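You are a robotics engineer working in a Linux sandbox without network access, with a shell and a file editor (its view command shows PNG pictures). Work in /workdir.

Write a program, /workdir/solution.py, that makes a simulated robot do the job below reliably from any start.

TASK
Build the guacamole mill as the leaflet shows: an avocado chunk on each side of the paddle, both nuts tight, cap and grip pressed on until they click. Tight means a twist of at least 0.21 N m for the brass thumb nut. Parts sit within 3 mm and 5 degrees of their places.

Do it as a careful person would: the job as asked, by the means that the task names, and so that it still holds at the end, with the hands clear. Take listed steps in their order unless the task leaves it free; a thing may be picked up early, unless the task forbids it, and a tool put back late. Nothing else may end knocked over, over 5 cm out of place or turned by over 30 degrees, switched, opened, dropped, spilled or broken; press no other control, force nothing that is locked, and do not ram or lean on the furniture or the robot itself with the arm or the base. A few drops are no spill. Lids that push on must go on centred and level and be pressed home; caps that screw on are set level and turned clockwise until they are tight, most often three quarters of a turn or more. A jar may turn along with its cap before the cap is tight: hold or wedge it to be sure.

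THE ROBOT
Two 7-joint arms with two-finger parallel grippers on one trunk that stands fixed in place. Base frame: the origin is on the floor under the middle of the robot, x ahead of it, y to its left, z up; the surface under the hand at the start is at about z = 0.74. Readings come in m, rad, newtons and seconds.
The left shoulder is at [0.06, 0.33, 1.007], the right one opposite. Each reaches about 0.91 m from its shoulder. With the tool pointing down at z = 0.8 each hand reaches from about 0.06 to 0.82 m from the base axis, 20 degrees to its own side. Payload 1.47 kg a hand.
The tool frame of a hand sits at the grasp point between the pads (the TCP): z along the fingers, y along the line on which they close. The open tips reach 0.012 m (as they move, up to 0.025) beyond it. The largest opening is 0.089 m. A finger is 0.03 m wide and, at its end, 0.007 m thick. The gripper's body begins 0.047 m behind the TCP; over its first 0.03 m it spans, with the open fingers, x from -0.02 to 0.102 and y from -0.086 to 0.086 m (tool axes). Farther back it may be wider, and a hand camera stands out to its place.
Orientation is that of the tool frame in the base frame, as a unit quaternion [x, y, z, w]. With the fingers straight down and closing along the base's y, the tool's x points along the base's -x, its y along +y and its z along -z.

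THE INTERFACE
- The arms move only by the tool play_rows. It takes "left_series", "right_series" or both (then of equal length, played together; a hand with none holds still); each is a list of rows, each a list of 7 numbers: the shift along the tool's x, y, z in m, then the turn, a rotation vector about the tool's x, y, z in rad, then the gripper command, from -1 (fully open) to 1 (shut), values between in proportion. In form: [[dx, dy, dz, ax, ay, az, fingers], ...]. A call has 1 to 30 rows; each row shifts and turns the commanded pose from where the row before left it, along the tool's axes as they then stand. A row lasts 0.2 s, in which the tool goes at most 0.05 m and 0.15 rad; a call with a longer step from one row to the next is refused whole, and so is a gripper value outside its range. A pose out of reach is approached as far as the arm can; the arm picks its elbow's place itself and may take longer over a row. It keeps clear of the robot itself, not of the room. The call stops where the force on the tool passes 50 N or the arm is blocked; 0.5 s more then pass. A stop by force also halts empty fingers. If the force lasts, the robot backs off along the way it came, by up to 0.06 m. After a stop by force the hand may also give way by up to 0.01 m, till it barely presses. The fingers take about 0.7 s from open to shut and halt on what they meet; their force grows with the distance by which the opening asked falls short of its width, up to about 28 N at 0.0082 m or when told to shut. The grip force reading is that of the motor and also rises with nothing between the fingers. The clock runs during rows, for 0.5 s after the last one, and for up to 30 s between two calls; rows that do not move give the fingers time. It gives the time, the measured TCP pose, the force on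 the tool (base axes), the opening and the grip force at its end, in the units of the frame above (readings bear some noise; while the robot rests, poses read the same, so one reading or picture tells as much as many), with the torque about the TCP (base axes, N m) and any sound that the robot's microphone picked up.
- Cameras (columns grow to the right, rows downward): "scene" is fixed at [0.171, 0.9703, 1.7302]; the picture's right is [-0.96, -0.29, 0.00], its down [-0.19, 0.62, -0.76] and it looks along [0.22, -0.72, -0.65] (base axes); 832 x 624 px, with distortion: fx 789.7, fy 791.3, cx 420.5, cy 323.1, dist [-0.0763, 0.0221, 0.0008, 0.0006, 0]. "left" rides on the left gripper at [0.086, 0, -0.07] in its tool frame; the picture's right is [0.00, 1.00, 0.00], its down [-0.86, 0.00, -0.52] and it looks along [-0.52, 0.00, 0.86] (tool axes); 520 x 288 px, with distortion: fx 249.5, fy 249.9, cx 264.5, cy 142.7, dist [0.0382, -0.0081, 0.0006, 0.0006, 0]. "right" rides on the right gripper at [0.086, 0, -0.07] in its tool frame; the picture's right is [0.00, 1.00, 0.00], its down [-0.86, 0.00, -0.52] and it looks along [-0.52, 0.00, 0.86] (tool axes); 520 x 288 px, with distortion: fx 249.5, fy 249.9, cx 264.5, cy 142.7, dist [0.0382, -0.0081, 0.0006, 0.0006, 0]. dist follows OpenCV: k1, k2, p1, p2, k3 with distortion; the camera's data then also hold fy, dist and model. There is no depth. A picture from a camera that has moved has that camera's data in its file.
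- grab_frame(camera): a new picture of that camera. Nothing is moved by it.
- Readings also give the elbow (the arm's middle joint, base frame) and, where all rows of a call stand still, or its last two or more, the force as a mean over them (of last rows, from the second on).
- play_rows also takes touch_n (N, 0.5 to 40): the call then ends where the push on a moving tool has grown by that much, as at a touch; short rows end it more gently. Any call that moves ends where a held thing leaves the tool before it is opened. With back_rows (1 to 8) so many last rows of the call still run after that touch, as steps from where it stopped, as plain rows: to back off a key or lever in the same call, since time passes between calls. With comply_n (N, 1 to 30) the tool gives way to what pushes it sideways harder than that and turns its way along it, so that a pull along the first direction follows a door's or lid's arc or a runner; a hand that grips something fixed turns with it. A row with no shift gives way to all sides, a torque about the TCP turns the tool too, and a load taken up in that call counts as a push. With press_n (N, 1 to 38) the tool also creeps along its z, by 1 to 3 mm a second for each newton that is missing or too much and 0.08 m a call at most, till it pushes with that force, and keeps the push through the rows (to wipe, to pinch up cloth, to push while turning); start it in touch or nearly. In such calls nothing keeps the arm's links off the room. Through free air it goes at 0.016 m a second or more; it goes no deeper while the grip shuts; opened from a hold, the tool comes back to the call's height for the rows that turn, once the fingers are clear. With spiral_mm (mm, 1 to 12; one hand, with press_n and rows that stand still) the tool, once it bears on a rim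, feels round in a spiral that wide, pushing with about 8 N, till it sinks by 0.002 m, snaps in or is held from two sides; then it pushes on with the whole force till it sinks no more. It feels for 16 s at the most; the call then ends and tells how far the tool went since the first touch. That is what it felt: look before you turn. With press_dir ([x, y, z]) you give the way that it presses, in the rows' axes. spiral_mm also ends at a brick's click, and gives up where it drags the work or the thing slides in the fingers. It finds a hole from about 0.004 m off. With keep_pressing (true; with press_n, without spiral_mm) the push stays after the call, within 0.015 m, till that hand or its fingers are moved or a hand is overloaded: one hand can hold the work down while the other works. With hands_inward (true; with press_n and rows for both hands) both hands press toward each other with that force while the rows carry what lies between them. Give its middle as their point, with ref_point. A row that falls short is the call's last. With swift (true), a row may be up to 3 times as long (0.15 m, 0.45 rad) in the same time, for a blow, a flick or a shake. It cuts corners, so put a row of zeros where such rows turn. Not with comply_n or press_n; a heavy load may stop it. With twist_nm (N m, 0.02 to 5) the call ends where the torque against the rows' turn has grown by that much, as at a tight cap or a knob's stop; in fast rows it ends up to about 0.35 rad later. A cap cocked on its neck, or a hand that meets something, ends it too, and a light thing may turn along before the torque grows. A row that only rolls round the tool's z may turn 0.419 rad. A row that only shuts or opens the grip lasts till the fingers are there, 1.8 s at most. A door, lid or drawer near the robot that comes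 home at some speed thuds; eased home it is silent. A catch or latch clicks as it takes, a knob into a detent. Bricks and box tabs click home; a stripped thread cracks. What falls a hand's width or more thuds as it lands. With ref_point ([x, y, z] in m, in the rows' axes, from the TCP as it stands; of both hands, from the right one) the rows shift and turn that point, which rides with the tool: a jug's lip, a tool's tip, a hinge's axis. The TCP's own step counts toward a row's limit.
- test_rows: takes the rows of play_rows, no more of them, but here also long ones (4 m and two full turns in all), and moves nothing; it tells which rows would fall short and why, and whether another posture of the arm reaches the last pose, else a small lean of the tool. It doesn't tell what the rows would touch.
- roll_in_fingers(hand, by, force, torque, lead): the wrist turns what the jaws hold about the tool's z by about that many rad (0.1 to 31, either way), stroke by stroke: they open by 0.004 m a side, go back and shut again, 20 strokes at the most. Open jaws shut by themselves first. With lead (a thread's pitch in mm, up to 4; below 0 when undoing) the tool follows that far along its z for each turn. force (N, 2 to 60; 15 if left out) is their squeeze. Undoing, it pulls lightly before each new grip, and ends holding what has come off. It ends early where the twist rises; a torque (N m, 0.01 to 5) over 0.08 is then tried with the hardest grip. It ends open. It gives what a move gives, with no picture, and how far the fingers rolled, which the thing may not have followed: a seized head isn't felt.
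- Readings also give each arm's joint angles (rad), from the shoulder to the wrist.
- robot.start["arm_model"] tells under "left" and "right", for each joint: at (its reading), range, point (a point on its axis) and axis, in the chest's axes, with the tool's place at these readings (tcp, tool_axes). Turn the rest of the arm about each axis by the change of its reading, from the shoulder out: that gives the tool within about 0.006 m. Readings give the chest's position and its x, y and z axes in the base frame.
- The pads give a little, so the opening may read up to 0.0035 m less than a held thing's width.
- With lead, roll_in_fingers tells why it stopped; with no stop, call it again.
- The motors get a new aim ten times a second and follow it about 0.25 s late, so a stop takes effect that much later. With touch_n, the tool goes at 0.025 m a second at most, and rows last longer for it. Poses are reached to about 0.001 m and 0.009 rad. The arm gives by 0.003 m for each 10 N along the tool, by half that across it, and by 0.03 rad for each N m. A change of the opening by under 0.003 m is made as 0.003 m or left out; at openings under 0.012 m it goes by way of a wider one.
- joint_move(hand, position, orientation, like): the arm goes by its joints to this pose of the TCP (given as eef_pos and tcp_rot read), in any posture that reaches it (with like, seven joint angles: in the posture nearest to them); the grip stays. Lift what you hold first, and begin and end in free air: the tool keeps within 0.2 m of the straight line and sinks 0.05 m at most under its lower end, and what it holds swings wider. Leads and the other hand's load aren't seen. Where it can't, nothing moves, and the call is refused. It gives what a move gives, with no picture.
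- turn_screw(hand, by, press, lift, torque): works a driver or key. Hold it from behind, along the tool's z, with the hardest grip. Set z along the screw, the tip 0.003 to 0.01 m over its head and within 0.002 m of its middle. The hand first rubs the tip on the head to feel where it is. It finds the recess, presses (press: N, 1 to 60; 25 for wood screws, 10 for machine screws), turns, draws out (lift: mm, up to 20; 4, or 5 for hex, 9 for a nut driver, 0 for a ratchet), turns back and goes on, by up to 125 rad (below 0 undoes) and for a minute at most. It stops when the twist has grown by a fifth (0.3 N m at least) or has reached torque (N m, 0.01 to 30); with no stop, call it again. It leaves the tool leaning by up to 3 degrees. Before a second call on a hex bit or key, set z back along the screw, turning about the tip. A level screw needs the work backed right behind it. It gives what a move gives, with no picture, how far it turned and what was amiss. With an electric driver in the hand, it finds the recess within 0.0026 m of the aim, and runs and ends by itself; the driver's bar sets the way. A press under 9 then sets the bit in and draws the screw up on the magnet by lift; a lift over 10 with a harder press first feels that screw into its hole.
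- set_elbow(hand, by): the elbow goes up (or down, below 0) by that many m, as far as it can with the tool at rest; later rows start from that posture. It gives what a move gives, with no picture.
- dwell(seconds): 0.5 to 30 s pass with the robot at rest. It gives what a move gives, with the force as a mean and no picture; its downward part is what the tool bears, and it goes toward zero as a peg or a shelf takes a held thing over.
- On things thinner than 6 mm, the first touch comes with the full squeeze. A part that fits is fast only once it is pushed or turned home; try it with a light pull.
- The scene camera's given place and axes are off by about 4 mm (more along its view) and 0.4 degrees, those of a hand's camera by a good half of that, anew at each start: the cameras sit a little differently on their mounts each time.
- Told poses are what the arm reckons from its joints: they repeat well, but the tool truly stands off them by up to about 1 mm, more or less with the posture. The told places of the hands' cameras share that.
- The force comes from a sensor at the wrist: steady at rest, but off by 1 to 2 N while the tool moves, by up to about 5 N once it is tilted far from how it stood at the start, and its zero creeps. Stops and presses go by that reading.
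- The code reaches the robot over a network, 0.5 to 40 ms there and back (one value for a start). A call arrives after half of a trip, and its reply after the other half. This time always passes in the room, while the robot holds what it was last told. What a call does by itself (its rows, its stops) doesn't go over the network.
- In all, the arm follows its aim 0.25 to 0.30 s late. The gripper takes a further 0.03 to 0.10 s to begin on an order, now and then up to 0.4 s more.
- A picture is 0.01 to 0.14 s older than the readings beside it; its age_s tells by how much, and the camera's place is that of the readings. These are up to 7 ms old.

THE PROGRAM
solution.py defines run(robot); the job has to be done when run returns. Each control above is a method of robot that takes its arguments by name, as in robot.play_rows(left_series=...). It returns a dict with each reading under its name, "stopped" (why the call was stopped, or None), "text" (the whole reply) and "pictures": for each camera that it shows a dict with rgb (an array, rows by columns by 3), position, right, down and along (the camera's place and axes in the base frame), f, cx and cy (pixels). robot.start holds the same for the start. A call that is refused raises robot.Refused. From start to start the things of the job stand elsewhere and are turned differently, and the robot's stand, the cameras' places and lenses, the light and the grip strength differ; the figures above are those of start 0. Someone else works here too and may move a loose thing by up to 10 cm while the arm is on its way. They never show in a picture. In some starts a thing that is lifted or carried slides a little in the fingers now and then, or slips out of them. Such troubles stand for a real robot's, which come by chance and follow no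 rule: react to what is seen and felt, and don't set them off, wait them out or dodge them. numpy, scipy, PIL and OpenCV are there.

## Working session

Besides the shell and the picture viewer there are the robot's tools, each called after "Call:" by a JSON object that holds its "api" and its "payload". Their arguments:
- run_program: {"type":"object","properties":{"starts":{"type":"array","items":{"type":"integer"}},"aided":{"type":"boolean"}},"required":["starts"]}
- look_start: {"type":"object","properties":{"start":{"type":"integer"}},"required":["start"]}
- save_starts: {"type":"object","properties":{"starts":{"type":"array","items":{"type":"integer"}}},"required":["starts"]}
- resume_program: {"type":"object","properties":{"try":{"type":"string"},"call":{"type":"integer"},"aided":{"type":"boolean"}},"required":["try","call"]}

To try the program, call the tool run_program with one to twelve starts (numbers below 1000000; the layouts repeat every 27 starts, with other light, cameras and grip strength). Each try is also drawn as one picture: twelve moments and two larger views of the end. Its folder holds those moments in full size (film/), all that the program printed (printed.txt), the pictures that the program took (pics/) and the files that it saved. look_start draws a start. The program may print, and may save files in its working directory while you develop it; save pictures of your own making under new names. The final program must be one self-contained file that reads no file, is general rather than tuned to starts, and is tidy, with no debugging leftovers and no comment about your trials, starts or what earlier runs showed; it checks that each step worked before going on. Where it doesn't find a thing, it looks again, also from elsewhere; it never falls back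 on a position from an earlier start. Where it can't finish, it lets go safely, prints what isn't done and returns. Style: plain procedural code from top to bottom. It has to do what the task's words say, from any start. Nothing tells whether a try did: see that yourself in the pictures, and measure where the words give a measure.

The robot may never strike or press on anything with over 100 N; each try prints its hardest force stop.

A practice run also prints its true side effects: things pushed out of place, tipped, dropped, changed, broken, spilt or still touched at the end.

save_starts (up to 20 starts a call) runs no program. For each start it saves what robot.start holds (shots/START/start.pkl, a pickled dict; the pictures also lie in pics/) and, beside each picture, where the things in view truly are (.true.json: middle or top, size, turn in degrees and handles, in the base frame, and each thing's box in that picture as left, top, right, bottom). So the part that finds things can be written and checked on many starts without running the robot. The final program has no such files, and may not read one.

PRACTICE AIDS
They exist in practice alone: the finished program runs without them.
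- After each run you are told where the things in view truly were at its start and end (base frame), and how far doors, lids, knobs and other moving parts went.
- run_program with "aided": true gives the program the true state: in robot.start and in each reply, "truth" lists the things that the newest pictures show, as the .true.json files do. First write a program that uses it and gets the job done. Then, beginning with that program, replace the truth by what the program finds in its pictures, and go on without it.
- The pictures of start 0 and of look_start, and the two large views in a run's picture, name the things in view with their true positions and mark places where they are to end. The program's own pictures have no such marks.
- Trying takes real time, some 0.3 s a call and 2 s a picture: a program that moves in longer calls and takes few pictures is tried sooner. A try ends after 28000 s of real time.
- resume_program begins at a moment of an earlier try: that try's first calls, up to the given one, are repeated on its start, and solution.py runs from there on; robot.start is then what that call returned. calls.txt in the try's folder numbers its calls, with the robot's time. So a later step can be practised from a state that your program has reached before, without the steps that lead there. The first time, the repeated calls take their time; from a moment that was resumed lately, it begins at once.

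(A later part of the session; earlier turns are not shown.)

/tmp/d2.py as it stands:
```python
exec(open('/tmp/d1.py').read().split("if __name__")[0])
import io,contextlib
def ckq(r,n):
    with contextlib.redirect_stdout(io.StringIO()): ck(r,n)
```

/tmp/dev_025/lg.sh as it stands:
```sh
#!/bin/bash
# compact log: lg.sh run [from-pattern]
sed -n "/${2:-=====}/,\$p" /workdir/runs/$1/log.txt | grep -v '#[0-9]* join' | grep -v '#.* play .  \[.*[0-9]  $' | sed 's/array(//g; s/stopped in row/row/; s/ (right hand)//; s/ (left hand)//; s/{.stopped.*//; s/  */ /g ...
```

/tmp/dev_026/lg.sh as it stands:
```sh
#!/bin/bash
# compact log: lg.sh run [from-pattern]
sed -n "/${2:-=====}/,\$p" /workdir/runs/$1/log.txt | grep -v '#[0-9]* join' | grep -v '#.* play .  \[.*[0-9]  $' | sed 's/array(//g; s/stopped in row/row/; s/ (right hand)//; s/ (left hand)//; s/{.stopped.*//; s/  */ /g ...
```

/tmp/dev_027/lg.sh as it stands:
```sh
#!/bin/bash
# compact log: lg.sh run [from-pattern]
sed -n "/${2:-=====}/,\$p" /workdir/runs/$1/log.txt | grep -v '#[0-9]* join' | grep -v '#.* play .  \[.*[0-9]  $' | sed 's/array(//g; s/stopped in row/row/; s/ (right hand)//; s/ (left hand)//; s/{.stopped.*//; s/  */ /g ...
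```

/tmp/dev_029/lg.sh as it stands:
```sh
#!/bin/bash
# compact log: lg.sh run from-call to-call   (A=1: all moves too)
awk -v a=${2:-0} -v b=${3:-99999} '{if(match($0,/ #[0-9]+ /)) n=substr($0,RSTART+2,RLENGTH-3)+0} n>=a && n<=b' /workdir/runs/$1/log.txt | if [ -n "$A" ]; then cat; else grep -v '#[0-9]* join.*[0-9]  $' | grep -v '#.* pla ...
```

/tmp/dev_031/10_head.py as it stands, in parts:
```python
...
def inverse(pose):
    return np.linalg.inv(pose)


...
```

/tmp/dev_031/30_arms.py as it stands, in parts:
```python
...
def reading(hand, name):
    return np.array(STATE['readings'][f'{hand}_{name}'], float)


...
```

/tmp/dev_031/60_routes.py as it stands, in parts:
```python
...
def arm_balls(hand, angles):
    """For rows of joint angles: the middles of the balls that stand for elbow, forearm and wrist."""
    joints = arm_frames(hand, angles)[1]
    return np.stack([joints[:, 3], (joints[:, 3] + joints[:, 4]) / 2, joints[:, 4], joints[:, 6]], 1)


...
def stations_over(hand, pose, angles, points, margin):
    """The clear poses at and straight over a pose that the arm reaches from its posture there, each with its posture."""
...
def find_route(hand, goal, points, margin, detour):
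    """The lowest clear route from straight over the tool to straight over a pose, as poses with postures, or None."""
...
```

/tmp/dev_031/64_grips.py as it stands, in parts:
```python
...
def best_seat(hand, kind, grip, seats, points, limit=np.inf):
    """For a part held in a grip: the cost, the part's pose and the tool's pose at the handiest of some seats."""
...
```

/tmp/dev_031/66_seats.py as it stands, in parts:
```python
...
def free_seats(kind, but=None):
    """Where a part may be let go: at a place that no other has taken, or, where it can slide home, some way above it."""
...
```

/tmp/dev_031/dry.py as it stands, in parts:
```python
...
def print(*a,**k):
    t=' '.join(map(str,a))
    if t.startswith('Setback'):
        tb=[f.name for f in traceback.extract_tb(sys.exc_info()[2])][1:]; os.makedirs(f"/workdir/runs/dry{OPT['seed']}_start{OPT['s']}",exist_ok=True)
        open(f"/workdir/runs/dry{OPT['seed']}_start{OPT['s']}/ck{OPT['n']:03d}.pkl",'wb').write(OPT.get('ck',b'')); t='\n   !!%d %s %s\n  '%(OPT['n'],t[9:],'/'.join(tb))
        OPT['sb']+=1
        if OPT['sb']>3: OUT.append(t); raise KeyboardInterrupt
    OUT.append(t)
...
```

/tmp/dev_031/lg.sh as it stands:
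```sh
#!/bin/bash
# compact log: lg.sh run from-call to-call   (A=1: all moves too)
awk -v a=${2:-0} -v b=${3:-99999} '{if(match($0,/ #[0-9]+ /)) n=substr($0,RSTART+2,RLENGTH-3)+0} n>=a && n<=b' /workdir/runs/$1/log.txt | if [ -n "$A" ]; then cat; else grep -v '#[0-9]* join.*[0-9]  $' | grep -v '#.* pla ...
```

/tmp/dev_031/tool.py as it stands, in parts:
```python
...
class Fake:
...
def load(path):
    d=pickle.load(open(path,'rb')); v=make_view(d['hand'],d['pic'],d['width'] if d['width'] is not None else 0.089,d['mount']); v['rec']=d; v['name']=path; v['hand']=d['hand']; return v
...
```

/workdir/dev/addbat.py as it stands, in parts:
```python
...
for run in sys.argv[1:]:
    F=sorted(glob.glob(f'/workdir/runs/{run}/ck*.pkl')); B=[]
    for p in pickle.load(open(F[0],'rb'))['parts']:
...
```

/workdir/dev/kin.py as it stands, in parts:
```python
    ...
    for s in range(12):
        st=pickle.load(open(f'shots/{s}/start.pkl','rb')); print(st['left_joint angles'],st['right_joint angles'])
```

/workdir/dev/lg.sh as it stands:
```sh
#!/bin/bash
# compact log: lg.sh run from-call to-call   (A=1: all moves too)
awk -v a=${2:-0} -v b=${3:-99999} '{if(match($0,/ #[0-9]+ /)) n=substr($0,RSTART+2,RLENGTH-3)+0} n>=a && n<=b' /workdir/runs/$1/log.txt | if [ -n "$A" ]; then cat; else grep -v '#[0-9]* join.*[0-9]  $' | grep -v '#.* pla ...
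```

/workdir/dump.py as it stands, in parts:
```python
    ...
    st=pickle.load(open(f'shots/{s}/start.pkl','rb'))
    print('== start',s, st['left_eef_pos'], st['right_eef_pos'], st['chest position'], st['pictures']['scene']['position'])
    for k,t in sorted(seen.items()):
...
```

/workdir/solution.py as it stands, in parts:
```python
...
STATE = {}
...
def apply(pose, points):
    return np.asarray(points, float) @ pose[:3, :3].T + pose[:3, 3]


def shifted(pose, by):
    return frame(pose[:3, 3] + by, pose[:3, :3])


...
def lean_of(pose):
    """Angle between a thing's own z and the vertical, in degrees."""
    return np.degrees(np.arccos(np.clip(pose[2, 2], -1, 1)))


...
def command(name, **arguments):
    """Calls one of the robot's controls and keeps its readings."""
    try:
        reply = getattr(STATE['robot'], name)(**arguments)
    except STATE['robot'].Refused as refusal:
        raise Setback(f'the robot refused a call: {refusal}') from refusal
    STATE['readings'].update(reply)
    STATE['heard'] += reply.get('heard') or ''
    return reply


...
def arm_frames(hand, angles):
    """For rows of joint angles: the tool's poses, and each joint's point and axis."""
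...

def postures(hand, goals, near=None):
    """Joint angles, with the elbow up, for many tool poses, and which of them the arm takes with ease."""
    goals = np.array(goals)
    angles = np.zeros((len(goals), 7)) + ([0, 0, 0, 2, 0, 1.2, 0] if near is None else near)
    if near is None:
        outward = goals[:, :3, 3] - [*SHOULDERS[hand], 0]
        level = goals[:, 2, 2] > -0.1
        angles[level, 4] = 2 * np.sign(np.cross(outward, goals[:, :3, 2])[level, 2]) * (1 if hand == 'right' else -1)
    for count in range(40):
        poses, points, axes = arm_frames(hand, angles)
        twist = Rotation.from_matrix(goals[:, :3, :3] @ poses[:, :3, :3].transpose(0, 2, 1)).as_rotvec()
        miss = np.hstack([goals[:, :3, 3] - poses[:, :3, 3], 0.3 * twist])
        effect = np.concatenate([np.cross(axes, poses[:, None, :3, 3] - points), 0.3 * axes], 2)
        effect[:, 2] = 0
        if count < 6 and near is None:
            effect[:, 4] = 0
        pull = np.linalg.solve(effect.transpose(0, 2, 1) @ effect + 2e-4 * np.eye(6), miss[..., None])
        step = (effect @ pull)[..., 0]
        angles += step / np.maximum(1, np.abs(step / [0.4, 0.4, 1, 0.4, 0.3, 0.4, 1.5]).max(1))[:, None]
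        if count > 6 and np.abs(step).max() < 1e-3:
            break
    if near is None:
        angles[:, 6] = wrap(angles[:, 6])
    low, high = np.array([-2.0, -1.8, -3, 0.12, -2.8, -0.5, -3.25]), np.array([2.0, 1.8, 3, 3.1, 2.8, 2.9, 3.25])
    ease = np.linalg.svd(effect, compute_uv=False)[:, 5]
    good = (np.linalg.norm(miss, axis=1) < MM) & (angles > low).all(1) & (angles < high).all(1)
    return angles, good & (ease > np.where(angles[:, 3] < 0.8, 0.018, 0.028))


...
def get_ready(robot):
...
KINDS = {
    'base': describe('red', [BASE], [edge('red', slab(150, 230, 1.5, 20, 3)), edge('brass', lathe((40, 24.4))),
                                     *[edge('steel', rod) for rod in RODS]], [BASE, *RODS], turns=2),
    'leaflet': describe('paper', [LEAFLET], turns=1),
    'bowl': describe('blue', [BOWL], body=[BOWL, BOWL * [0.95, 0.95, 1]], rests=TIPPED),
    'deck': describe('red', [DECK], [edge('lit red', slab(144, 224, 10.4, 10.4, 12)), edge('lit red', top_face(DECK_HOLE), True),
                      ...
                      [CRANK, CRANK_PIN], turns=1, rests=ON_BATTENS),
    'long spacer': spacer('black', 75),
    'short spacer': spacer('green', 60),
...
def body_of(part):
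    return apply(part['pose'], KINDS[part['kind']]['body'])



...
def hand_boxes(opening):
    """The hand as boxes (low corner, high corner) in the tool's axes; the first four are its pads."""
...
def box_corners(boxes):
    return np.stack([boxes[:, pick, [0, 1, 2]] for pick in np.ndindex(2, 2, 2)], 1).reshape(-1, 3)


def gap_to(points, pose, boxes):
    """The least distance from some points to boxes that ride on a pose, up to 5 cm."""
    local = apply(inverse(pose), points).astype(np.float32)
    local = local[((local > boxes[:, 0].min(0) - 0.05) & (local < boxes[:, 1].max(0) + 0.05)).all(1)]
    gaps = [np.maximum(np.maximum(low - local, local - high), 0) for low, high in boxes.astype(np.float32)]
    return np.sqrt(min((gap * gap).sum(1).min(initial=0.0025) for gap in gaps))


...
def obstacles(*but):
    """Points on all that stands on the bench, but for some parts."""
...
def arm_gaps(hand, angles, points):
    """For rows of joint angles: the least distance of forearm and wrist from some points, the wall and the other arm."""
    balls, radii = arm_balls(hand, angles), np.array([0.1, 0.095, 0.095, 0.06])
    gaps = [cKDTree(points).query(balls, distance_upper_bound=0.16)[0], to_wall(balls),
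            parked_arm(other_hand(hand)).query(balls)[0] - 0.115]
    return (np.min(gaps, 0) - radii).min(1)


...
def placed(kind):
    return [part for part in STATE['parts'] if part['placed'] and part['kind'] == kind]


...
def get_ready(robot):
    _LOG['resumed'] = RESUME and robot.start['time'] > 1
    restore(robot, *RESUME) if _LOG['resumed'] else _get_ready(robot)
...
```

```bash
cd /workdir; cat > /tmp/e1.py <<'E'
exec(open('/tmp/d2.py').read())
run='025_start84'
get_ready(Fake(3))
src=open(f'/workdir/runs/{run}/solution.py').read()
i=src.index('def postures'); j=src.index('\ndef ',i+10); print(src[i:j]); exec(src[i:j])
for n0,n1,up in ((95,100,0.0854),):
  v=at(run,n0); 
  start=shifted(v['tool'],Z*up)
  v2=load(f'/workdir/runs/{run}/v{n1}.pkl'); goal=v2['tool']
  a0=postures('right',[start])[0][0]; a1=postures('right',[goal])[0][0]
  print(a0,a1, placed('base')[0]['pose'][:3,3])
  pts=obstacles(STATE['held']['part']); body=KINDS['long spacer']['body']; mill=body_of(placed('base')[0])
  for a in np.linspace(a0,a1,21):
    p=arm_frames('right',a[None])[0][0]; b=apply(p@STATE['held']['pose'],body)
    print(p[:3,3], 'hd %.0f tilt %.0f'%(np.degrees(np.arctan2(p[1,0],p[0,0])),180-lean_of(p)), 'gap %.3f'%cKDTree(mill).query(b)[0].min(), b[:,2].min().round(3), 'hand %.3f'%gap_to(mill,p,hand_boxes(0.02)), apply(p,box_corners(hand_boxes(0.02)))[:,2].min().round(3), arm_gaps('right',a[None],mill))
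import glob
for f in sorted(glob.glob(f'/workdir/runs/{run}/ck*.pkl'))[:8]:
    d=pickle.load(open(f,'rb')); print(f[-9:],d['readings']['right_joint angles'], d['readings']['right_eef_pos'])
E
python3 /tmp/e1.py | tail -42
```

```text
        step = (effect @ pull)[..., 0]
        angles += step / np.maximum(1, np.abs(step / [0.4, 0.4, 1, 0.4, 0.3, 0.4, 1.5]).max(1))[:, None]
        if count > 6 and np.abs(step).max() < 1e-3:
            break
    if near is None:
        angles[:, 6] = wrap(angles[:, 6])
    low, high = np.array([-2.0, -1.8, -3, 0.12, -2.8, -0.5, -3.25]), np.array([2.0, 1.8, 3, 3.1, 2.8, 2.9, 3.25])
    ease = np.linalg.svd(effect, compute_uv=False)[:, 5]
    good = (np.linalg.norm(miss, axis=1) < MM) & (angles > low).all(1) & (angles < high).all(1)
    return angles, good & (ease > np.where(angles[:, 3] < 0.8, 0.018, 0.028))


[-0.3916 -0.1645  0.      2.6082 -0.405   0.645   1.5219] [ 1.0841  1.8098  0.     -0.5576 -1.3971  1.9361 -1.8142] [ 0.5654 -0.0498  0.7518]
[ 0.3957 -0.506   0.854 ] hd -91 tilt 15 gap 0.333 0.824 hand 0.050 0.826 [0.0887]
[ 0.4447 -0.5042  0.8714] hd -76 tilt 18 gap 0.326 0.841 hand 0.050 0.842 [0.0953]
[ 0.4938 -0.4969  0.8875] hd -60 tilt 21 gap 0.321 0.856 hand 0.050 0.857 [0.1086]
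[ 0.5421 -0.4837  0.9024] hd -45 tilt 24 gap 0.316 0.871 hand 0.050 0.871 [0.1284]
[ 0.5885 -0.4648  0.9162] hd -30 tilt 27 gap 0.303 0.886 hand 0.050 0.884 [0.1544]
[ 0.6322 -0.4403  0.929 ] hd -16 tilt 31 gap 0.288 0.9 hand 0.050 0.896 [0.186]
[ 0.6722 -0.4106  0.9409] hd -2 tilt 35 gap 0.273 0.914 hand 0.050 0.908 [0.2006]
[ 0.7074 -0.376   0.952 ] hd 9 tilt 38 gap 0.259 0.922 hand 0.050 0.92 [0.216]
[ 0.7369 -0.3375  0.9624] hd 20 tilt 42 gap 0.246 0.93 hand 0.050 0.932 [0.2342]
[ 0.7601 -0.2957  0.9719] hd 30 tilt 46 gap 0.235 0.936 hand 0.050 0.941 [0.2548]
[ 0.7762 -0.2517  0.9808] hd 38 tilt 49 gap 0.224 0.942 hand 0.050 0.949 [0.2769]
[ 0.7848 -0.2066  0.989 ] hd 45 tilt 53 gap 0.216 0.947 hand 0.050 0.957 [0.3]
[ 0.7856 -0.1616  0.9964] hd 52 tilt 57 gap 0.209 0.951 hand 0.050 0.964 [0.3233]
[ 0.7785 -0.1179  1.003 ] hd 58 tilt 60 gap 0.203 0.955 hand 0.050 0.963 [0.346]
[ 0.7638 -0.0769  1.0088] hd 64 tilt 63 gap 0.198 0.959 hand 0.050 0.955 [0.3392]
[ 0.7418 -0.0396  1.0135] hd 70 tilt 66 gap 0.195 0.963 hand 0.050 0.948 [0.0932]
[ 0.7132 -0.0072  1.0173] hd 77 tilt 68 gap 0.166 0.965 hand 0.050 0.943 [0.0838]
[0.6787 0.0192 1.0198] hd 85 tilt 71 gap 0.125 0.968 hand 0.050 0.938 [0.0836]
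[0.6395 0.039  1.0211] hd 96 tilt 72 gap 0.082 0.969 hand 0.050 0.934 [0.0929]
[0.5966 0.0514 1.0211] hd 112 tilt 74 gap 0.039 0.97 hand 0.050 0.931 [0.2122]
[0.5513 0.056  1.0196] hd 134 tilt 75 gap 0.020 0.97 hand 0.048 0.929 [0.1947]
ck018.pkl [-0.091, -0.878, -0.005, 2.224, -0.002, 1.794, -0.094] [0.26, -0.35, 1.1403]
ck049.pkl [0.344, 0.202, 0.012, 1.557, 0.002, 1.374, 0.098] [0.5656, -0.1415, 1.0489]
ck052.pkl [0.541, 0.148, 0.031, 2.253, -0.84, 0.389, 1.299] [0.5276, -0.0494, 0.8875]
ck079.pkl [-0.374, -0.099, -0.031, 2.625, -0.457, 0.564, 1.569] [0.3964, -0.5063, 0.8304]
ck138.pkl [-0.424, -0.098, -0.019, 2.599, -0.258, 0.592, 1.368] [0.3958, -0.5097, 0.8342]
ck170.pkl [-0.403, -0.161, 0.005, 2.604, -0.398, 0.642, 1.515] [0.3964, -0.5086, 0.8548]
ck227.pkl [-0.316, -0.091, -0.099, 2.62, -0.471, 0.564, -1.56] [0.3962, -0.5096, 0.8293]
ck281.pkl [0.536, 0.693, 0.042, 1.171, -0.92, 1.639, 0.752] [0.6651, -0.1811, 1.0056]
```

```bash
cd /workdir; A=1 W=190 dev/lg.sh 031_start287 679 725 | head -90
```

```text
1548.8 #679 look right
1548.8 measure deck 0.9 [ 0.6136 -0.0486 0.849 ] [ 0.0008 0.0002 -0. ] -178.9
1548.8 measure bridge 0.48 [ 0.6134 -0.049 0.921 ] [-0.0007 -0. -0. ] 1.2
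1548.8 measure crank 0.6 [ 0.6142 -0.0497 0.9559] [ 0.0001 0.0001 -0. ] 1.2
1548.8 measure cap 1.0 [ 0.614 -0.0513 0.9679] [-0.0009 -0.001 0. ] 91.8
1548.8 off cap 0.0009 0.0
1548.8 ===== grip checkpoint 679
1550.8 #680 join r [ 0.4529 -0.1929 1.0075] F [0.5, -0.8, -0.1] T [0.1, 0.01, 0.08] w 0.026 0.0 
1557.3 #681 play r {'touch_n': 8} [ 0.4513 -0.1924 0.8636] F [0.4, -0.7, 0.1] T [0.08, 0.01, 0.06] w 0.026 0.0 
1558.1 #682 play r {'touch_n': 8} [ 0.4515 -0.1926 0.859 ] F [0.6, -0.6, 0.1] T [0.09, 0.04, 0.08] w 0.026 0.0 
1558.1 #683 look right
1558.1 close look grip [(0.91, [ 0.4902, -0.1928, 0.7647]), 90)]
1560.5 #684 play r [ 0.4516 -0.1927 1.0095] F [0.2, -0.7, 0.0] T [0.09, -0.02, 0.07] w 0.026 0.1 
1563.7 #685 join r [ 0.4787 -0.2005 1.0005] F [0.1, -0.3, -0.2] T [0.04, 0.0, 0.01] w 0.026 0.1 
1570.3 #686 play r {'touch_n': 8} [ 0.479 -0.2007 0.8559] F [0.1, -0.5, 0.3] T [0.07, -0.01, 0.01] w 0.026 0.1 
1571.1 #687 play r {'touch_n': 8} [ 0.4795 -0.2007 0.8512] F [0.0, -0.6, 0.1] T [0.08, -0.01, 0.02] w 0.026 0.1 
1571.1 #688 look right
1571.1 close look grip [(0.86, [ 0.4903, -0.1931, 0.7647]), 90)]
1571.1 to beat 0.74
1571.1 hole grip facing 0.57 0.93 38
1571.1 way round grip [ 0.4903 -0.1931 0.7647] 90 [-0.8167 -0.5771 0.0016] -145 None
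1571.1 plan left 4.5 0.048 tool lean 60
1577.4 #689 join r [ 0.2594 -0.3504 1.1397] F [0.0, -0.6, 0.1] T [0.08, -0.01, 0.0] w 0.026 0.2 
1580.3 #690 join l [ 0.5758 -0.0495 1.0562] F [0.6, 0.2, -0.8] T [-0.06, 0.0, -0.03] w 0.03 0.1 
1580.3 #691 look left
1580.3 measure deck 0.95 [ 0.6136 -0.0482 0.8489] [ 0.0007 0.0003 -0. ] -179.1
1580.3 measure bridge 0.46 [ 0.6131 -0.0487 0.921 ] [-0.001 -0. -0. ] 0.9
1580.3 measure crank 0.64 [ 0.614 -0.0496 0.9559] [ 0.0001 -0.0003 -0. ] 1.1
1583.6 #692 join l [ 0.4755 -0.2037 0.8404] F [1.3, 0.0, -0.7] T [0.02, 0.03, 0.1] w 0.03 0.0 
1584.6 #693 play l [ 0.4753 -0.2035 0.8412] F [1.1, 0.6, -0.7] T [-0.01, -0.01, 0.01] w 0.048 0.0 
1584.6 #694 look left
1584.6 hover grip 0.88 [-0.0006 -0.0003 -0.0002] 90
1585.6 #695 play l [ 0.4751 -0.204 0.826 ] F [0.8, 0.4, -0.6] T [-0.02, -0.02, 0.01] w 0.048 0.1 
1587.6 #696 play l {'touch_n': 4} [ 0.4752 -0.2044 0.8004] F [0.8, 0.9, -0.8] T [-0.02, -0.03, -0.04] w 0.048 0.1 
1589.6 #697 play l {'touch_n': 4} [ 0.475 -0.2044 0.7803] F [0.7, 0.5, -1.0] T [0.0, -0.05, -0.01] w 0.048 0.0 
1590.8 #698 play l [ 0.475 -0.2045 0.7804] F [0.6, 0.6, -0.9] T [-0.02, -0.05, -0.04] w 0.026 25.1 
1590.8 #699 look left
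1590.8 in hand 0.8 [-0.0004 0.0001 0.001 ] [ 0. 0.1 -0. ] [0.7]
1592.2 #700 play l [ 0.4751 -0.2045 0.7928] F [0.5, 0.8, -1.2] T [-0.02, -0.07, -0.05] w 0.026 24.8 
1593.6 #701 play l [ 0.4753 -0.2047 0.8405] F [0.7, 0.6, -1.3] T [0.01, -0.06, -0.02] w 0.026 24.4 
1593.6 SETBACK no clear route for the left hand 
1593.6 #702 look right
1593.6 #703 look left
1593.6 #704 look left
1593.6 in hand 0.96 [-0.0006 0. -0.002 ] [-0. -3.1 -0.1] [0.73 0.64 0.57 0.53 0.75]
1625.4 #705 play l [ 0.4735 -0.2057 0.8055] F [0.7, 1.0, -1.4] T [0.0, -0.1, -0.07] w 0.026 24.5 
1628.0 #706 play l {'touch_n': 4} [ 0.4728 -0.2057 0.7795] F [1.0, 0.8, -1.1] T [-0.01, -0.05, -0.02] w 0.026 25.0 
1628.0 height -0.0009 [-0.0006 -0.0003] False
1629.0 #707 play l [ 0.4728 -0.2057 0.7795] F [0.9, 0.8, -0.8] T [-0.02, -0.03, -0.04] w 0.034 0.0 
1630.6 #708 play l [ 0.4728 -0.2057 0.7995] F [1.0, 0.7, -0.7] T [-0.02, -0.02, -0.01] w 0.034 0.1 
1631.7 #709 play l [ 0.473 -0.2053 0.8389] F [1.2, 0.7, -1.2] T [0.01, -0.05, 0.01] w 0.034 0.0 
1631.7 ===== grip checkpoint 709
1631.7 SETBACK no clear route for the left hand 
1631.7 #710 look right
1631.7 #711 look left
1631.7 ===== grip checkpoint 711
1631.7 SETBACK no clear route for the left hand 
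1631.7 #712 look right
1631.7 #713 look left
1631.7 ===== grip checkpoint 713
1631.7 SETBACK no clear route for the left hand 
1631.7 #714 look right
1631.7 #715 look left
1631.7 ===== grip checkpoint 715
1631.7 SETBACK no clear route for the left hand 
1631.7 #716 look right
1631.7 #717 look left
1631.7 ===== grip checkpoint 717
1631.7 SETBACK no clear route for the left hand 
1631.7 #718 look right
1631.7 #719 look left
1631.7 ===== grip checkpoint 719
1631.7 SETBACK no clear route for the left hand 
1631.7 #720 look right
1631.7 #721 look left
1813.4 #722 join r [ 0.2595 -0.3504 1.1398] F [0.1, -0.5, -0.1] T [0.08, -0.01, 0.01] w 0.026 0.1 
1813.4 SETBACK no clear route for the left hand 
1813.4 #723 look right
1813.4 #724 look left
```

```bash
cd /workdir; cat /tmp/d1.py | head -60; cat dev/dry.py
```

```text
exec(open('/tmp/c1.py').read())
import re,time
INV={v:k for k,v in NAMES.items()}
def drops():
    out=[]
    for d in sorted(glob.glob('runs/030_*')):
        cur=None
        for l in open(d+'/log.txt'):
            m=re.search(r'DROP (.*?) \[(.*?)\]',l)
            if m: cur={'run':d[5:],'kind':m[1],'at':np.array(m[2].split(),float),'search':[],'after':[],'res':None}; out.append(cur); key='search'
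            elif cur and cur['res'] is None:
                m=re.search(r'#(\d+) look',l)
                if m: cur[key].append(int(m[1]))
                m=re.search(r'fallen .* checkpoint (\d+)',l)
                if m: cur['ck']=int(m[1]); key='after'
                if 'RECOVERED' in l: cur['res']='OK'
                if 'SETBACK' in l: cur['res']=l.split('SETBACK')[1].strip()[:30]
    return out
def truth_of(D):
    T=[]
    for n in D['search']+D['after'][:2]:
        for t in pickle.load(open(f"runs/{D['run']}/v{n:03d}.pkl",'rb'))['truth'] or []:
            if t['name']==INV[D['kind']]: T.append(t)
    T=[t for t in T if np.linalg.norm(np.array(t['centre'][:2])-D['at'][:2])<0.14]
    return min(T,key=lambda t:np.linalg.norm(np.array(t['centre'][:2])-D['at'][:2]),default=None)
def best_crop(D,c,r=0.06,S=200):
    best=None
    for n in D['search']+D['after'][:2]:
        v=at(D['run'],n)
        if visible(v,np.array([c]))[0]:
            d=np.linalg.norm(v['eye'][:3,3]-c)/max(unit(v['eye'][:3,3]-c)[2],.1)**2
            if best is None or d<best[0]: best=(d,v,n)
    if not best: return np.zeros((S,S,3),np.uint8)
    _,v,n=best; p=project(v,np.array([c]))[0]; k=r/np.linalg.norm(v['eye'][:3,3]-c)*250
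    M=np.array([[S/2/k,0,S/2-p[0]*S/2/k],[0,S/2/k,S/2-p[1]*S/2/k]]); im=cv2.warpAffine(show(v,1,' '),M,(S,S),flags=cv2.INTER_CUBIC)
    cv2.putText(im,f"{D['run'][-3:]} {D['kind'][:6]} {n}",(3,14),0,0.45,(0,255,255),1); return im
if __name__=='__main__':
    ims=[]
    for i,D in enumerate(drops()):
        if D['res']!='OK':
            t=truth_of(D); print(i,D['run'][-3:],D['kind'],D['res'][:12] if D['res'] else None,t and (t['centre'],t['tilt']))
            ims.append(best_crop(D,np.array(t['centre']) if t else D['at']*[1,1,0]+[0,0,0.77],max(0.06,0.65*np.ptp(KINDS[D['kind']]['body'],axis=0).max())))
    tile(ims,W=1850)
# kinematic dry run of the whole job with perfect sight:  dry.py layout[:seed[:shove]] ...
exec(open('/workdir/dev/tool.py').read())
import time,copy,traceback
COSTS=[(g,g['cost']) for G in (GRIPS,ROUGH_GRIPS) for L in G.values() for g in L]
OUT=[]; RNG=np.random.default_rng(0); OPT={}
def real_scene(run):
    L=open(f'/workdir/runs/{run}/log.txt').read(); import re
    m=re.search(r'surveyed checkpoint (\d+)',L) or re.search(r'checkpoint (\d+)',L)
    d=pickle.load(open(f'/workdir/runs/{run}/ck{int(m[1]):03d}.pkl','rb'))
    STATE['bench'],STATE['battens'],STATE['parts']=d['bench'],d['battens'],d['parts']
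    for p in loose():
        if p['score']<=SURE: OUT.append('(weak %s)'%p['kind'])
        p['score']=1; p.pop('askew',None)
        if OPT['seed']: p['pose']=shifted(p['pose'],[*RNG.normal(0,0.0006,2),0])
    for k in PLACES:
        while sum(p['kind']==k for p in STATE['parts'])<KINDS[k]['count']:
            OUT.append('(no %s)'%k); q={'kind':k,'pose':resting(k,apply(STATE['bench'],[-0.15,-0.25,0]),0,0,BOARD_TOP),'placed':False,'score':1}; STATE['parts'].append(q); shove(q,0.05,0.3)
def scene(s):
    if OPT.get('run'): return real_scene(OPT['run'])
    P=[]; T=alltruth(s)
    STATE['bench']=[true_pose(t)[1] for t in T if t['name']=='mill base'][0]; STATE['bench'][2,3]=BOARD_TOP
    if STATE['bench'][0,0]<0: STATE['bench']=STATE['bench']@frame(axes=turn(Z*np.pi))
    for t in T:
        k,p=true_pose(t)
        if k=='leaflet' or any(q['kind']==k and np.linalg.norm(middle_of(q)[:2]-t['centre'][:2])<0.008 for q in P): continue
        if k=='base': p=STATE['bench'].copy()
        elif 80<t['tilt']<100: p=resting(k,np.array(t['centre']),np.radians(t['yaw']+180*RNG.integers(2)),90,float(ground(np.array(t['centre']))))
        elif t['tilt']>1:
            C=[resting(k,np.array(t['centre']),h,t['tilt'],TABLE_TOP) for h in np.arange(24)*np.pi/12]
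            p=min(C,key=lambda c:-off_board(apply(c,KINDS[k]['middle']+Z*0.05)))
        else: p[2,3]=min([0.752,0.761,0.74],key=lambda z:abs(z-p[2,3]))
        if k!='base' and OPT['seed']: p=shifted(p,[*RNG.normal(0,0.0005,2),0])
        P.append({'kind':k,'pose':p,'placed':k=='base','score':1})
    STATE['parts']=P
    for p in P:
        length, spots = BATTENS.get(p['kind'], (0, ()))
        STATE['battens'] += [apply(shifted(p['pose'], Z * (BOARD_TOP - p['pose'][2, 3])), slab(length, 12, 0, 9, y=y, spacing=3)) for y in spots]
    P.append({'kind':'leaflet','pose':STATE['bench']@frame([0.17,0.02,-0.012]),'placed':True,'score':1})
    for k in PLACES:
        while sum(p['kind']==k for p in P)<KINDS[k]['count']:
            OUT.append('(no %s)'%k); q={'kind':k,'pose':resting(k,apply(STATE['bench'],[-0.15,-0.25,0]),0,0,BOARD_TOP),'placed':False,'score':1}; P.append(q); shove(q,0.05,0.3)
def shove(part,lo=0.05,hi=0.1):
    group=[p for p in STATE['parts'] if p['placed'] and p['kind']!='leaflet'] if part['placed'] else [part]
    tree=cKDTree(np.vstack([apply(STATE['bench'],FIXTURES),*STATE['battens']*(part['kind'] not in BATTENS),*[body_of(p) for p in STATE['parts'] if not any(p is g for g in group)]]))
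    for _ in range(200):
        a=RNG.uniform(0,7); c=middle_of(part); new=nudged(part['pose'],c,np.eye(3),[*(RNG.uniform(lo,hi)*np.array([np.cos(a),np.sin(a)])),0,0,0,RNG.uniform(-.4,.4)])
        ch=new@inverse(part['pose']); pts=np.vstack([apply(ch,body_of(g)) for g in group])
        if tree.query(pts)[0].min()>0.008 and off_board(apply(new,KINDS[part['kind']]['middle']))<-0.03:
            for g in group: g['pose']=ch@g['pose']
            if part['kind'] in BATTENS and not part['placed']: part['pose'][2,3]=BOARD_TOP+0.009
            OUT.append('[shove %s %s]'%(part['kind'],(1000*(new-inverse(ch)@new)[:2,3]).astype(int))); return
class Dry(Fake):
    def __init__(s,n):
        Fake.__init__(s,n); s.q={h:np.array(s.start[h+'_joint angles']) for h in HANDS}; s.w={h:0.089 for h in HANDS}
        s.pose={h:frame(s.start[h+'_eef_pos'],Rotation.from_quat(s.start[h+'_tcp_rot']).as_matrix()) for h in HANDS}
    def to(s,h,pose,near):
        q,_=postures(h,[pose],np.array(near)); miss=np.linalg.norm(arm_frames(h,q)[0][0,:3,3]-pose[:3,3])
        if miss>0.003: OUT.append('(miss %.3f)'%miss)
        s.q[h],s.pose[h]=q[0],pose
        return {'stopped':None,h+'_eef_pos':pose[:3,3],h+'_tcp_rot':Rotation.from_matrix(pose[:3,:3]).as_quat(),h+'_joint angles':q[0],h+'_width':s.w[h],h+'_gripper_force':20}
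    def play_rows(s,left_series=None,right_series=None,**o):
        h='left' if left_series else 'right'; pose=s.pose[h]
        for r in left_series or right_series: pose=pose@frame(r[:3],turn(r[3:6]))
        s.w[h]=max((1-r[6])/2*0.089,STATE['plan']['grip']['width'] if STATE['plan'] and STATE['plan']['hand']==h else 0)
        return s.to(h,pose,s.q[h])
    def joint_move(s,hand,position,orientation,like): return s.to(hand,frame(position,Rotation.from_quat(orientation).as_matrix()),like)
def calibrate(*a): return CAMERA_MOUNT
def look(hand): return {'hand':hand,'tool':tool_pose(hand)}
def notice(*a,**k): pass
def sharpest_rest(kind,spot,views): return min(loose(kind),key=lambda p:np.linalg.norm(middle_of(p)-spot))['pose']
def right_way_round(part,views): return part['pose']
def fit(kind,pose,*a,**k): return pose,1.0
def settle(kind,pose,*a,**k): return pose,1-min(abs(p['pose'][2,3]-pose[2,3]) for p in loose(kind))
def check_hold(**k): return 1.0
def measure(part,view): part['seen by']=view['hand']; return 1.0
def lower_into(seat): go(STATE['held']['hand'],tool_for(seat['pose'])); OUT[-1]+='@%d'%(seat['short']*1000) if seat['short'] else ''
def slide_down(seat,*a): go(STATE['held']['hand'],tool_for(seat['pose']))
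def fasten(seat): STATE['held']['part']['fast']=STATE['held']['part']['kind'] in ('nut','cap')
def clicked(): return True
def seen_at(kind,spot,views): return min(loose(kind),key=lambda p:np.linalg.norm(middle_of(p)-spot))
def rather_askew(kind,spot,views,part): return part
def take_stock():
    scene(OPT['s'])
    swing_to('left', PARKED['left'], postures('left', [PARKED['left']])[0][0]); g=overhead([0.5,-0.08,1.22],np.pi/2); swing_to('right',g,postures('right',[g])[0][0]); survey()
_take=take
def take(part,plan,views=()):
    OUT.append('%s%s:%s%.1f'%('' if 'place' in plan['seats'][0] else '>',part['kind'][:3],plan['hand'][0],plan['cost'])); _take(part,plan,views)
def checkpoint(kind):
    OPT['n']+=1
    d={k:v for k,v in STATE.items() if k!='robot'}; d['readings']={k:v for k,v in STATE['readings'].items() if k not in ('pictures','truth','text')}; d['start']={}
    if OPT['n'] in OPT['shoves']:
        L=[p for p in loose(kind) if p['kind']!='paddle' and not is_tipped(p['pose']) and off_board(middle_of(p))<0]; shove(L[0] if L and RNG.random()<0.6 else placed('base')[0])
    OPT['ck']=pickle.dumps(d)
def print(*a,**k):
    t=' '.join(map(str,a))
    if t.startswith('Setback'):
        tb=[f.name for f in traceback.extract_tb(sys.exc_info()[2])][1:]; os.makedirs(f"/workdir/runs/dry{OPT['seed']}_start{OPT['s']}",exist_ok=True)
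        open(f"/workdir/runs/dry{OPT['seed']}_start{OPT['s']}/ck{OPT['n']:03d}.pkl",'wb').write(OPT.get('ck',b'')); t='\n   !!%d %s %s\n  '%(OPT['n'],t[9:],'/'.join(tb))
        OPT['sb']+=1
        if OPT['sb']>3: OUT.append(t); raise KeyboardInterrupt
    OUT.append(t)
def dry(s,seed=0,shoves=0):
    global RNG
    OPT['run']=None
    if not str(s).isdigit(): OPT['run']=s; s=int(s.split('start')[1])%27
    s,seed,shoves=int(s),int(seed),int(shoves)
    RNG=np.random.default_rng(s+100*seed); OUT.clear(); STATE.clear(); STATE['wood']={}; OPT.update(s=s,seed=seed,n=0,sb=0,shoves=set(RNG.integers(1,30,shoves)))
    for g,c in COSTS: g['cost']=c
    t0=time.time()
    try: run(Dry(s))
    except KeyboardInterrupt: OUT.append('GIVEN UP')
    except Exception: OUT.append(traceback.format_exc())
    sys.stdout.write('%d:%d %.0fs %s\n'%(s,seed,time.time()-t0,' '.join(OUT))); sys.stdout.flush()
if __name__=='__main__':
    for a in sys.argv[1:]: dry(*a.split(':'))
```

```bash
cd /workdir; cat > /tmp/e1.py <<'E'
exec(open('/tmp/d2.py').read())
ck('031_start287',709)
hand='left'; pts=obstacles(); q=reading(hand,'joint angles'); start=STATE['aim'][hand]
print(q, postures(hand,[start]), np.degrees(np.arctan2(start[1,0],start[0,0])), start[:3,2])
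print(arm_gaps(hand,q[None],pts), gap_to(pts,start,hand_boxes(0.034)), arm_balls(hand,q[None]))
poses=[shifted(start,Z*r) for r in np.arange(11)*0.025]; A,g=postures(hand,poses,q); print(g, arm_gaps(hand,A,pts)); print(A.round(2))
for m in (0.02,0.007,0.0005): print(len(stations_over(hand,start,q,pts,m)))
E
python3 /tmp/e1.py
```

```text
base          True [ 0.6112 -0.0483  0.7629] lean 0 hd 1 0.99
leaflet       True [ 0.8522 -0.0916  0.8713] lean 0 hd -2 1.0
long spacer   True [ 0.613  -0.1401  0.8114] lean 0 hd 16 0.73
long spacer   True [0.6103 0.0424 0.8114] lean 0 hd 31 0.71
bowl          True [ 0.6097 -0.0473  0.8019] lean 0 hd 76 0.96
deck          True [ 0.6126 -0.0483  0.8549] lean 0 hd -179 0.95
hopper        True [ 0.612  -0.0488  0.909 ] lean 0 hd -44 0.56
sieve         True [ 0.6124 -0.049   0.848 ] lean 0 hd -29 0.29
paddle        True [ 0.6139 -0.0479  0.8642] lean 0 hd 1 1.0
chunk         True [ 0.5811 -0.049   0.8645] lean 0 hd -177 0.64
chunk         True [ 0.6429 -0.0485  0.8645] lean 0 hd 1 0.54
short spacer  True [ 0.6136 -0.1407  0.8909] lean 0 hd 16 0.75
short spacer  True [0.6113 0.043  0.8909] lean 0 hd 136 0.41
bridge        True [ 0.6131 -0.0487  0.928 ] lean 0 hd 1 0.46
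nut           True [0.6126 0.043  0.9419] lean 0 hd 91 0.57
nut           True [ 0.6144 -0.14    0.942 ] lean 0 hd 91 0.69
crank         True [ 0.6146 -0.0809  0.96  ] lean 3 hd 1 0.64
cap           True [ 0.6139 -0.0513  0.9769] lean 0 hd 92 1.0
grip          False [ 0.4893 -0.1938  0.7645] lean 90 hd 36 1.0
[ 1.267  1.222 -0.086  0.785 -0.948  1.585  2.073] (array([[ 1.2337,  1.2273,  0.    ,  0.7692, -1.0193,  1.6172,  2.081 ]]), array([ True])) 36.15286623342905 [ 0.7175  0.5252 -0.4575]
[0.0202] 0.040501375 [[[ 0.1521  0.0515  1.0579]
  [ 0.2111 -0.1096  1.021 ]
  [ 0.2701 -0.2708  0.984 ]
  [ 0.3657 -0.2838  0.9075]]]
[ True  True  True  True  True  True  True  True False False False] [ 0.0196 -0.0023 -0.0235 -0.0439 -0.0634 -0.0815 -0.0978 -0.1115 -0.12   -0.1219 -0.1149]
[[ 1.27  1.23 -0.09  0.77 -0.94  1.59  2.07]
 [ 1.27  1.18 -0.09  0.79 -0.95  1.61  2.04]
 [ 1.27  1.14 -0.09  0.79 -0.95  1.63  2.01]
 [ 1.27  1.11 -0.09  0.78 -0.95  1.65  1.98]
 [ 1.27  1.09 -0.09  0.76 -0.96  1.68  1.94]
 [ 1.27  1.08 -0.09  0.72 -0.96  1.71  1.9 ]
 [ 1.28  1.08 -0.09  0.66 -0.97  1.74  1.85]
 [ 1.27  1.1  -0.09  0.55 -0.98  1.79  1.78]
 [ 1.27  1.17 -0.09  0.37 -1.01  1.85  1.68]
 [ 1.28  1.09 -0.09  0.45 -1.01  1.84  1.69]
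 [ 1.28  1.   -0.09  0.56 -1.    1.83  1.69]]
2
2
2
```

```bash
cd /workdir; for r in 280 287; do grep -n -B14 -A12 "no clear route for the right" runs/031_start$r/log.txt | cut -c1-150 | sed 's/ F \[.*w / w /'; echo; done
```

```text
565- 712.8 #381 play r {'touch_n': 8} [ 0.4531 -0.3044  0.8496] w 0.0456 0.1  
566- 713.7 #382 play r  [ 0.4531 -0.3044  0.8496] w 0.0536 0.0  
567- 713.7 #383 look right
568- 713.7 hover chunk 0.91 [ 0.0001 -0.0003  0.0001] 0
569- 714.8 #384 play r  [ 0.453  -0.3046  0.8349] w 0.0536 0.1  
570- 716.7 #385 play r {'touch_n': 4} [ 0.4534 -0.3047  0.8105] w 0.0536 0.0  
571- 718.7 #386 play r {'touch_n': 4} [ 0.4528 -0.3044  0.79  ] w 0.0536 0.0  
572- 719.6 #387 play r  [ 0.4526 -0.3046  0.7898] w 0.045 0.0  
573- 720.6 #388 play r  [ 0.4526 -0.3046  0.79  ] w 0.0409 2.2  
574- 721.6 #389 play r  [ 0.4526 -0.3046  0.79  ] w 0.0409 1.9  
575- 721.6 #390 look right
576- 721.6 in hand 0.78 [-0.      0.0004 -0.0001] [ 0.2 -0.  -0. ] [0.44]
577- 723.0 #391 play r  [ 0.4521 -0.3047  0.8021] w 0.0409 2.1  
578- 724.4 #392 play r  [ 0.4524 -0.3047  0.8504] w 0.0409 1.9  
579: 724.4 SETBACK no clear route for the right hand 
580- 724.4 #393 look right
581- 724.4 #394 look left
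582- 724.4 #395 look right
583- 724.4 in hand 0.79 [ 0.0024 -0.0002 -0.0007] [-0.1 -6.8  0.3] [0.5  0.39 0.1  0.07 0.53]
584- 745.8 #396 play r  [ 0.45   -0.3049  0.8162] w 0.0409 2.2  
585- 748.5 #397 play r {'touch_n': 2.5} [ 0.4502 -0.3044  0.7906] w 11 (right ha
586- 748.5 height 0.0002 [-0.0002  0.0001] True
587- 749.5 #398 play r  [ 0.4502 -0.3044  0.7906] w 0.0456 0.1  
588- 751.0 #399 play r  [ 0.4502 -0.3051  0.8114] w 0.0456 0.0  
589- 752.2 #400 play r  [ 0.45   -0.3049  0.8508] w 0.0456 0.1  
590- 752.2 ===== chunk checkpoint 400 real 86986
591- 754.9 #401 join r  [ 0.4226 -0.3232  0.8629] w 0.0456 0.3  

469- 576.7 #308 play r {'touch_n': 8} [ 0.4499 -0.2495  0.8476] w 0.0456 0.2  
470- 577.7 #309 play r  [ 0.45   -0.2494  0.8478] w 0.0536 0.0  
471- 577.7 #310 look right
472- 577.7 hover chunk 0.94 [ 0.0003 -0.0001 -0.0002] 0
473- 578.7 #311 play r  [ 0.4505 -0.2495  0.8327] w 0.0536 0.0  
474- 580.7 #312 play r {'touch_n': 4} [ 0.4506 -0.2495  0.8088] w 0.0536 0.0  
475- 582.7 #313 play r {'touch_n': 4} [ 0.4506 -0.2494  0.7883] w 0.0536 0.1  
476- 583.7 #314 play r  [ 0.4505 -0.2495  0.7886] w 0.0448 0.0  
477- 584.6 #315 play r  [ 0.4505 -0.2495  0.7887] w 0.0408 2.2  
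478- 585.6 #316 play r  [ 0.4505 -0.2495  0.7887] w 0.0408 2.3  
479- 585.6 #317 look right
480- 585.6 in hand 0.46 [ 0.      0.0003 -0.0003] [ 0.3 -0.1 -0.1] [0.29]
481- 587.1 #318 play r  [ 0.451  -0.2493  0.8012] w 0.0408 2.5  
482- 588.5 #319 play r  [ 0.4505 -0.2494  0.8498] w 0.0408 2.8  
483: 588.5 SETBACK no clear route for the right hand 
484- 588.5 #320 look right
485- 588.5 #321 look left
486- 588.5 #322 look right
487- 588.5 in hand 0.69 [ 0.      0.0003 -0.0001] [ 0.2 -0.2 -0. ] [0.4  0.3  0.07 0.05 0.37]
488- 609.9 #323 play r  [ 0.45   -0.2494  0.8133] w 0.0408 2.7  
489- 612.4 #324 play r {'touch_n': 2.5} [ 0.4505 -0.2492  0.7886] w 0.0408 2.2  
490- 612.4 height -0.0002 [0.0003 0.0001] False
491- 613.6 #325 play r  [ 0.4504 -0.2492  0.7874] w 0.0456 0.0  
492- 615.2 #326 play r  [ 0.4501 -0.2492  0.8078] w 0.0456 0.0  
493- 616.4 #327 play r  [ 0.4504 -0.2487  0.847 ] w 0.0456 0.1  
494- 616.4 ===== chunk checkpoint 327 real 86832
495- 619.1 #328 join r  [ 0.4187 -0.2687  0.8634] w 0.0456 0.0  
```

```bash
cd /workdir; cat > /tmp/e1.py <<'E'
exec(open('/tmp/d2.py').read())
import time
for run,c,n in (('031_start280',400,390),('031_start287',327,317)):
    ckq(run,c); v=at(run,n); hand='right'; held=STATE['held']
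    held['part']=[p for p in STATE['parts'] if p is held['part']][0]
    start=shifted(v['tool'],Z*0.06); STATE['aim'][hand]=start; q=postures(hand,[start])[0][0]; STATE['readings']['right_joint angles']=q; STATE['readings']['right_width']=0.0409
    grip={'pose':inverse(held['pose']),'width':held['width']}; pts=obstacles(held['part'])
    c,seat,tool=best_seat(hand,'chunk',grip,free_seats('chunk'),pts); goal=shifted(tool,Z*seat['rise'])
    g,good=postures(hand,[goal,tool]); print(run,c,seat['short'],seat['rise'],goal[:3,3],g.round(2),good,q.round(2))
    print(' goal gap',gap_to(pts,goal,hand_boxes(0.0409)),arm_gaps(hand,g,pts))
    for m in (0.02,0.007,0.003,0.0005): 
        t=time.time(); print(m,len(stations_over(hand,start,q,pts,m)),len(stations_over(hand,goal,g[0],pts,m)),bool(find_route(hand,goal,pts,m,True)),time.time()-t)
    poses=[shifted(goal,Z*r) for r in np.arange(6)*0.025]; A,gd=postures(hand,poses,g[0]); print(gd,A[:,3].round(2))
E
python3 /tmp/e1.py
```

```text
031_start280 5.281721534966394 0.009000000000000001 0.049 [ 0.6399 -0.0996  0.9468] [[0.35 0.84 0.   0.84 0.07 1.68 0.33]
 [0.35 0.83 0.   1.   0.07 1.53 0.32]] [ True  True] [0.06 0.09 0.   2.27 0.   1.02 0.01]
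 goal gap 0.0159241 [0.0673 0.0261]
0.02 11 0 False 0.3996696472167969
0.007 11 2 False 4.159386873245239
0.003 11 2 False 6.563977241516113
0.0005 11 2 False 8.96892237663269
[ True  True False False False False] [0.84 0.7  0.4  0.25 0.17 0.04]
031_start287 7.732520083616228 0.016 0.041999999999999996 [ 0.642  -0.0487  0.9447] [[0.43 0.83 0.   0.87 0.06 1.57 0.42]
 [0.43 0.82 0.   1.   0.06 1.44 0.42]] [ True  True] [0.19 0.04 0.   2.34 0.04 0.9  0.17]
 goal gap 0.016496276 [0.0639 0.0262]
0.02 11 0 False 0.3115241527557373
0.007 11 2 False 3.5240774154663086
0.003 11 2 False 6.565964937210083
0.0005 11 2 False 9.33946681022644
[ True  True False False False False] [0.87 0.74 0.48 0.29 0.09 0.07]
```

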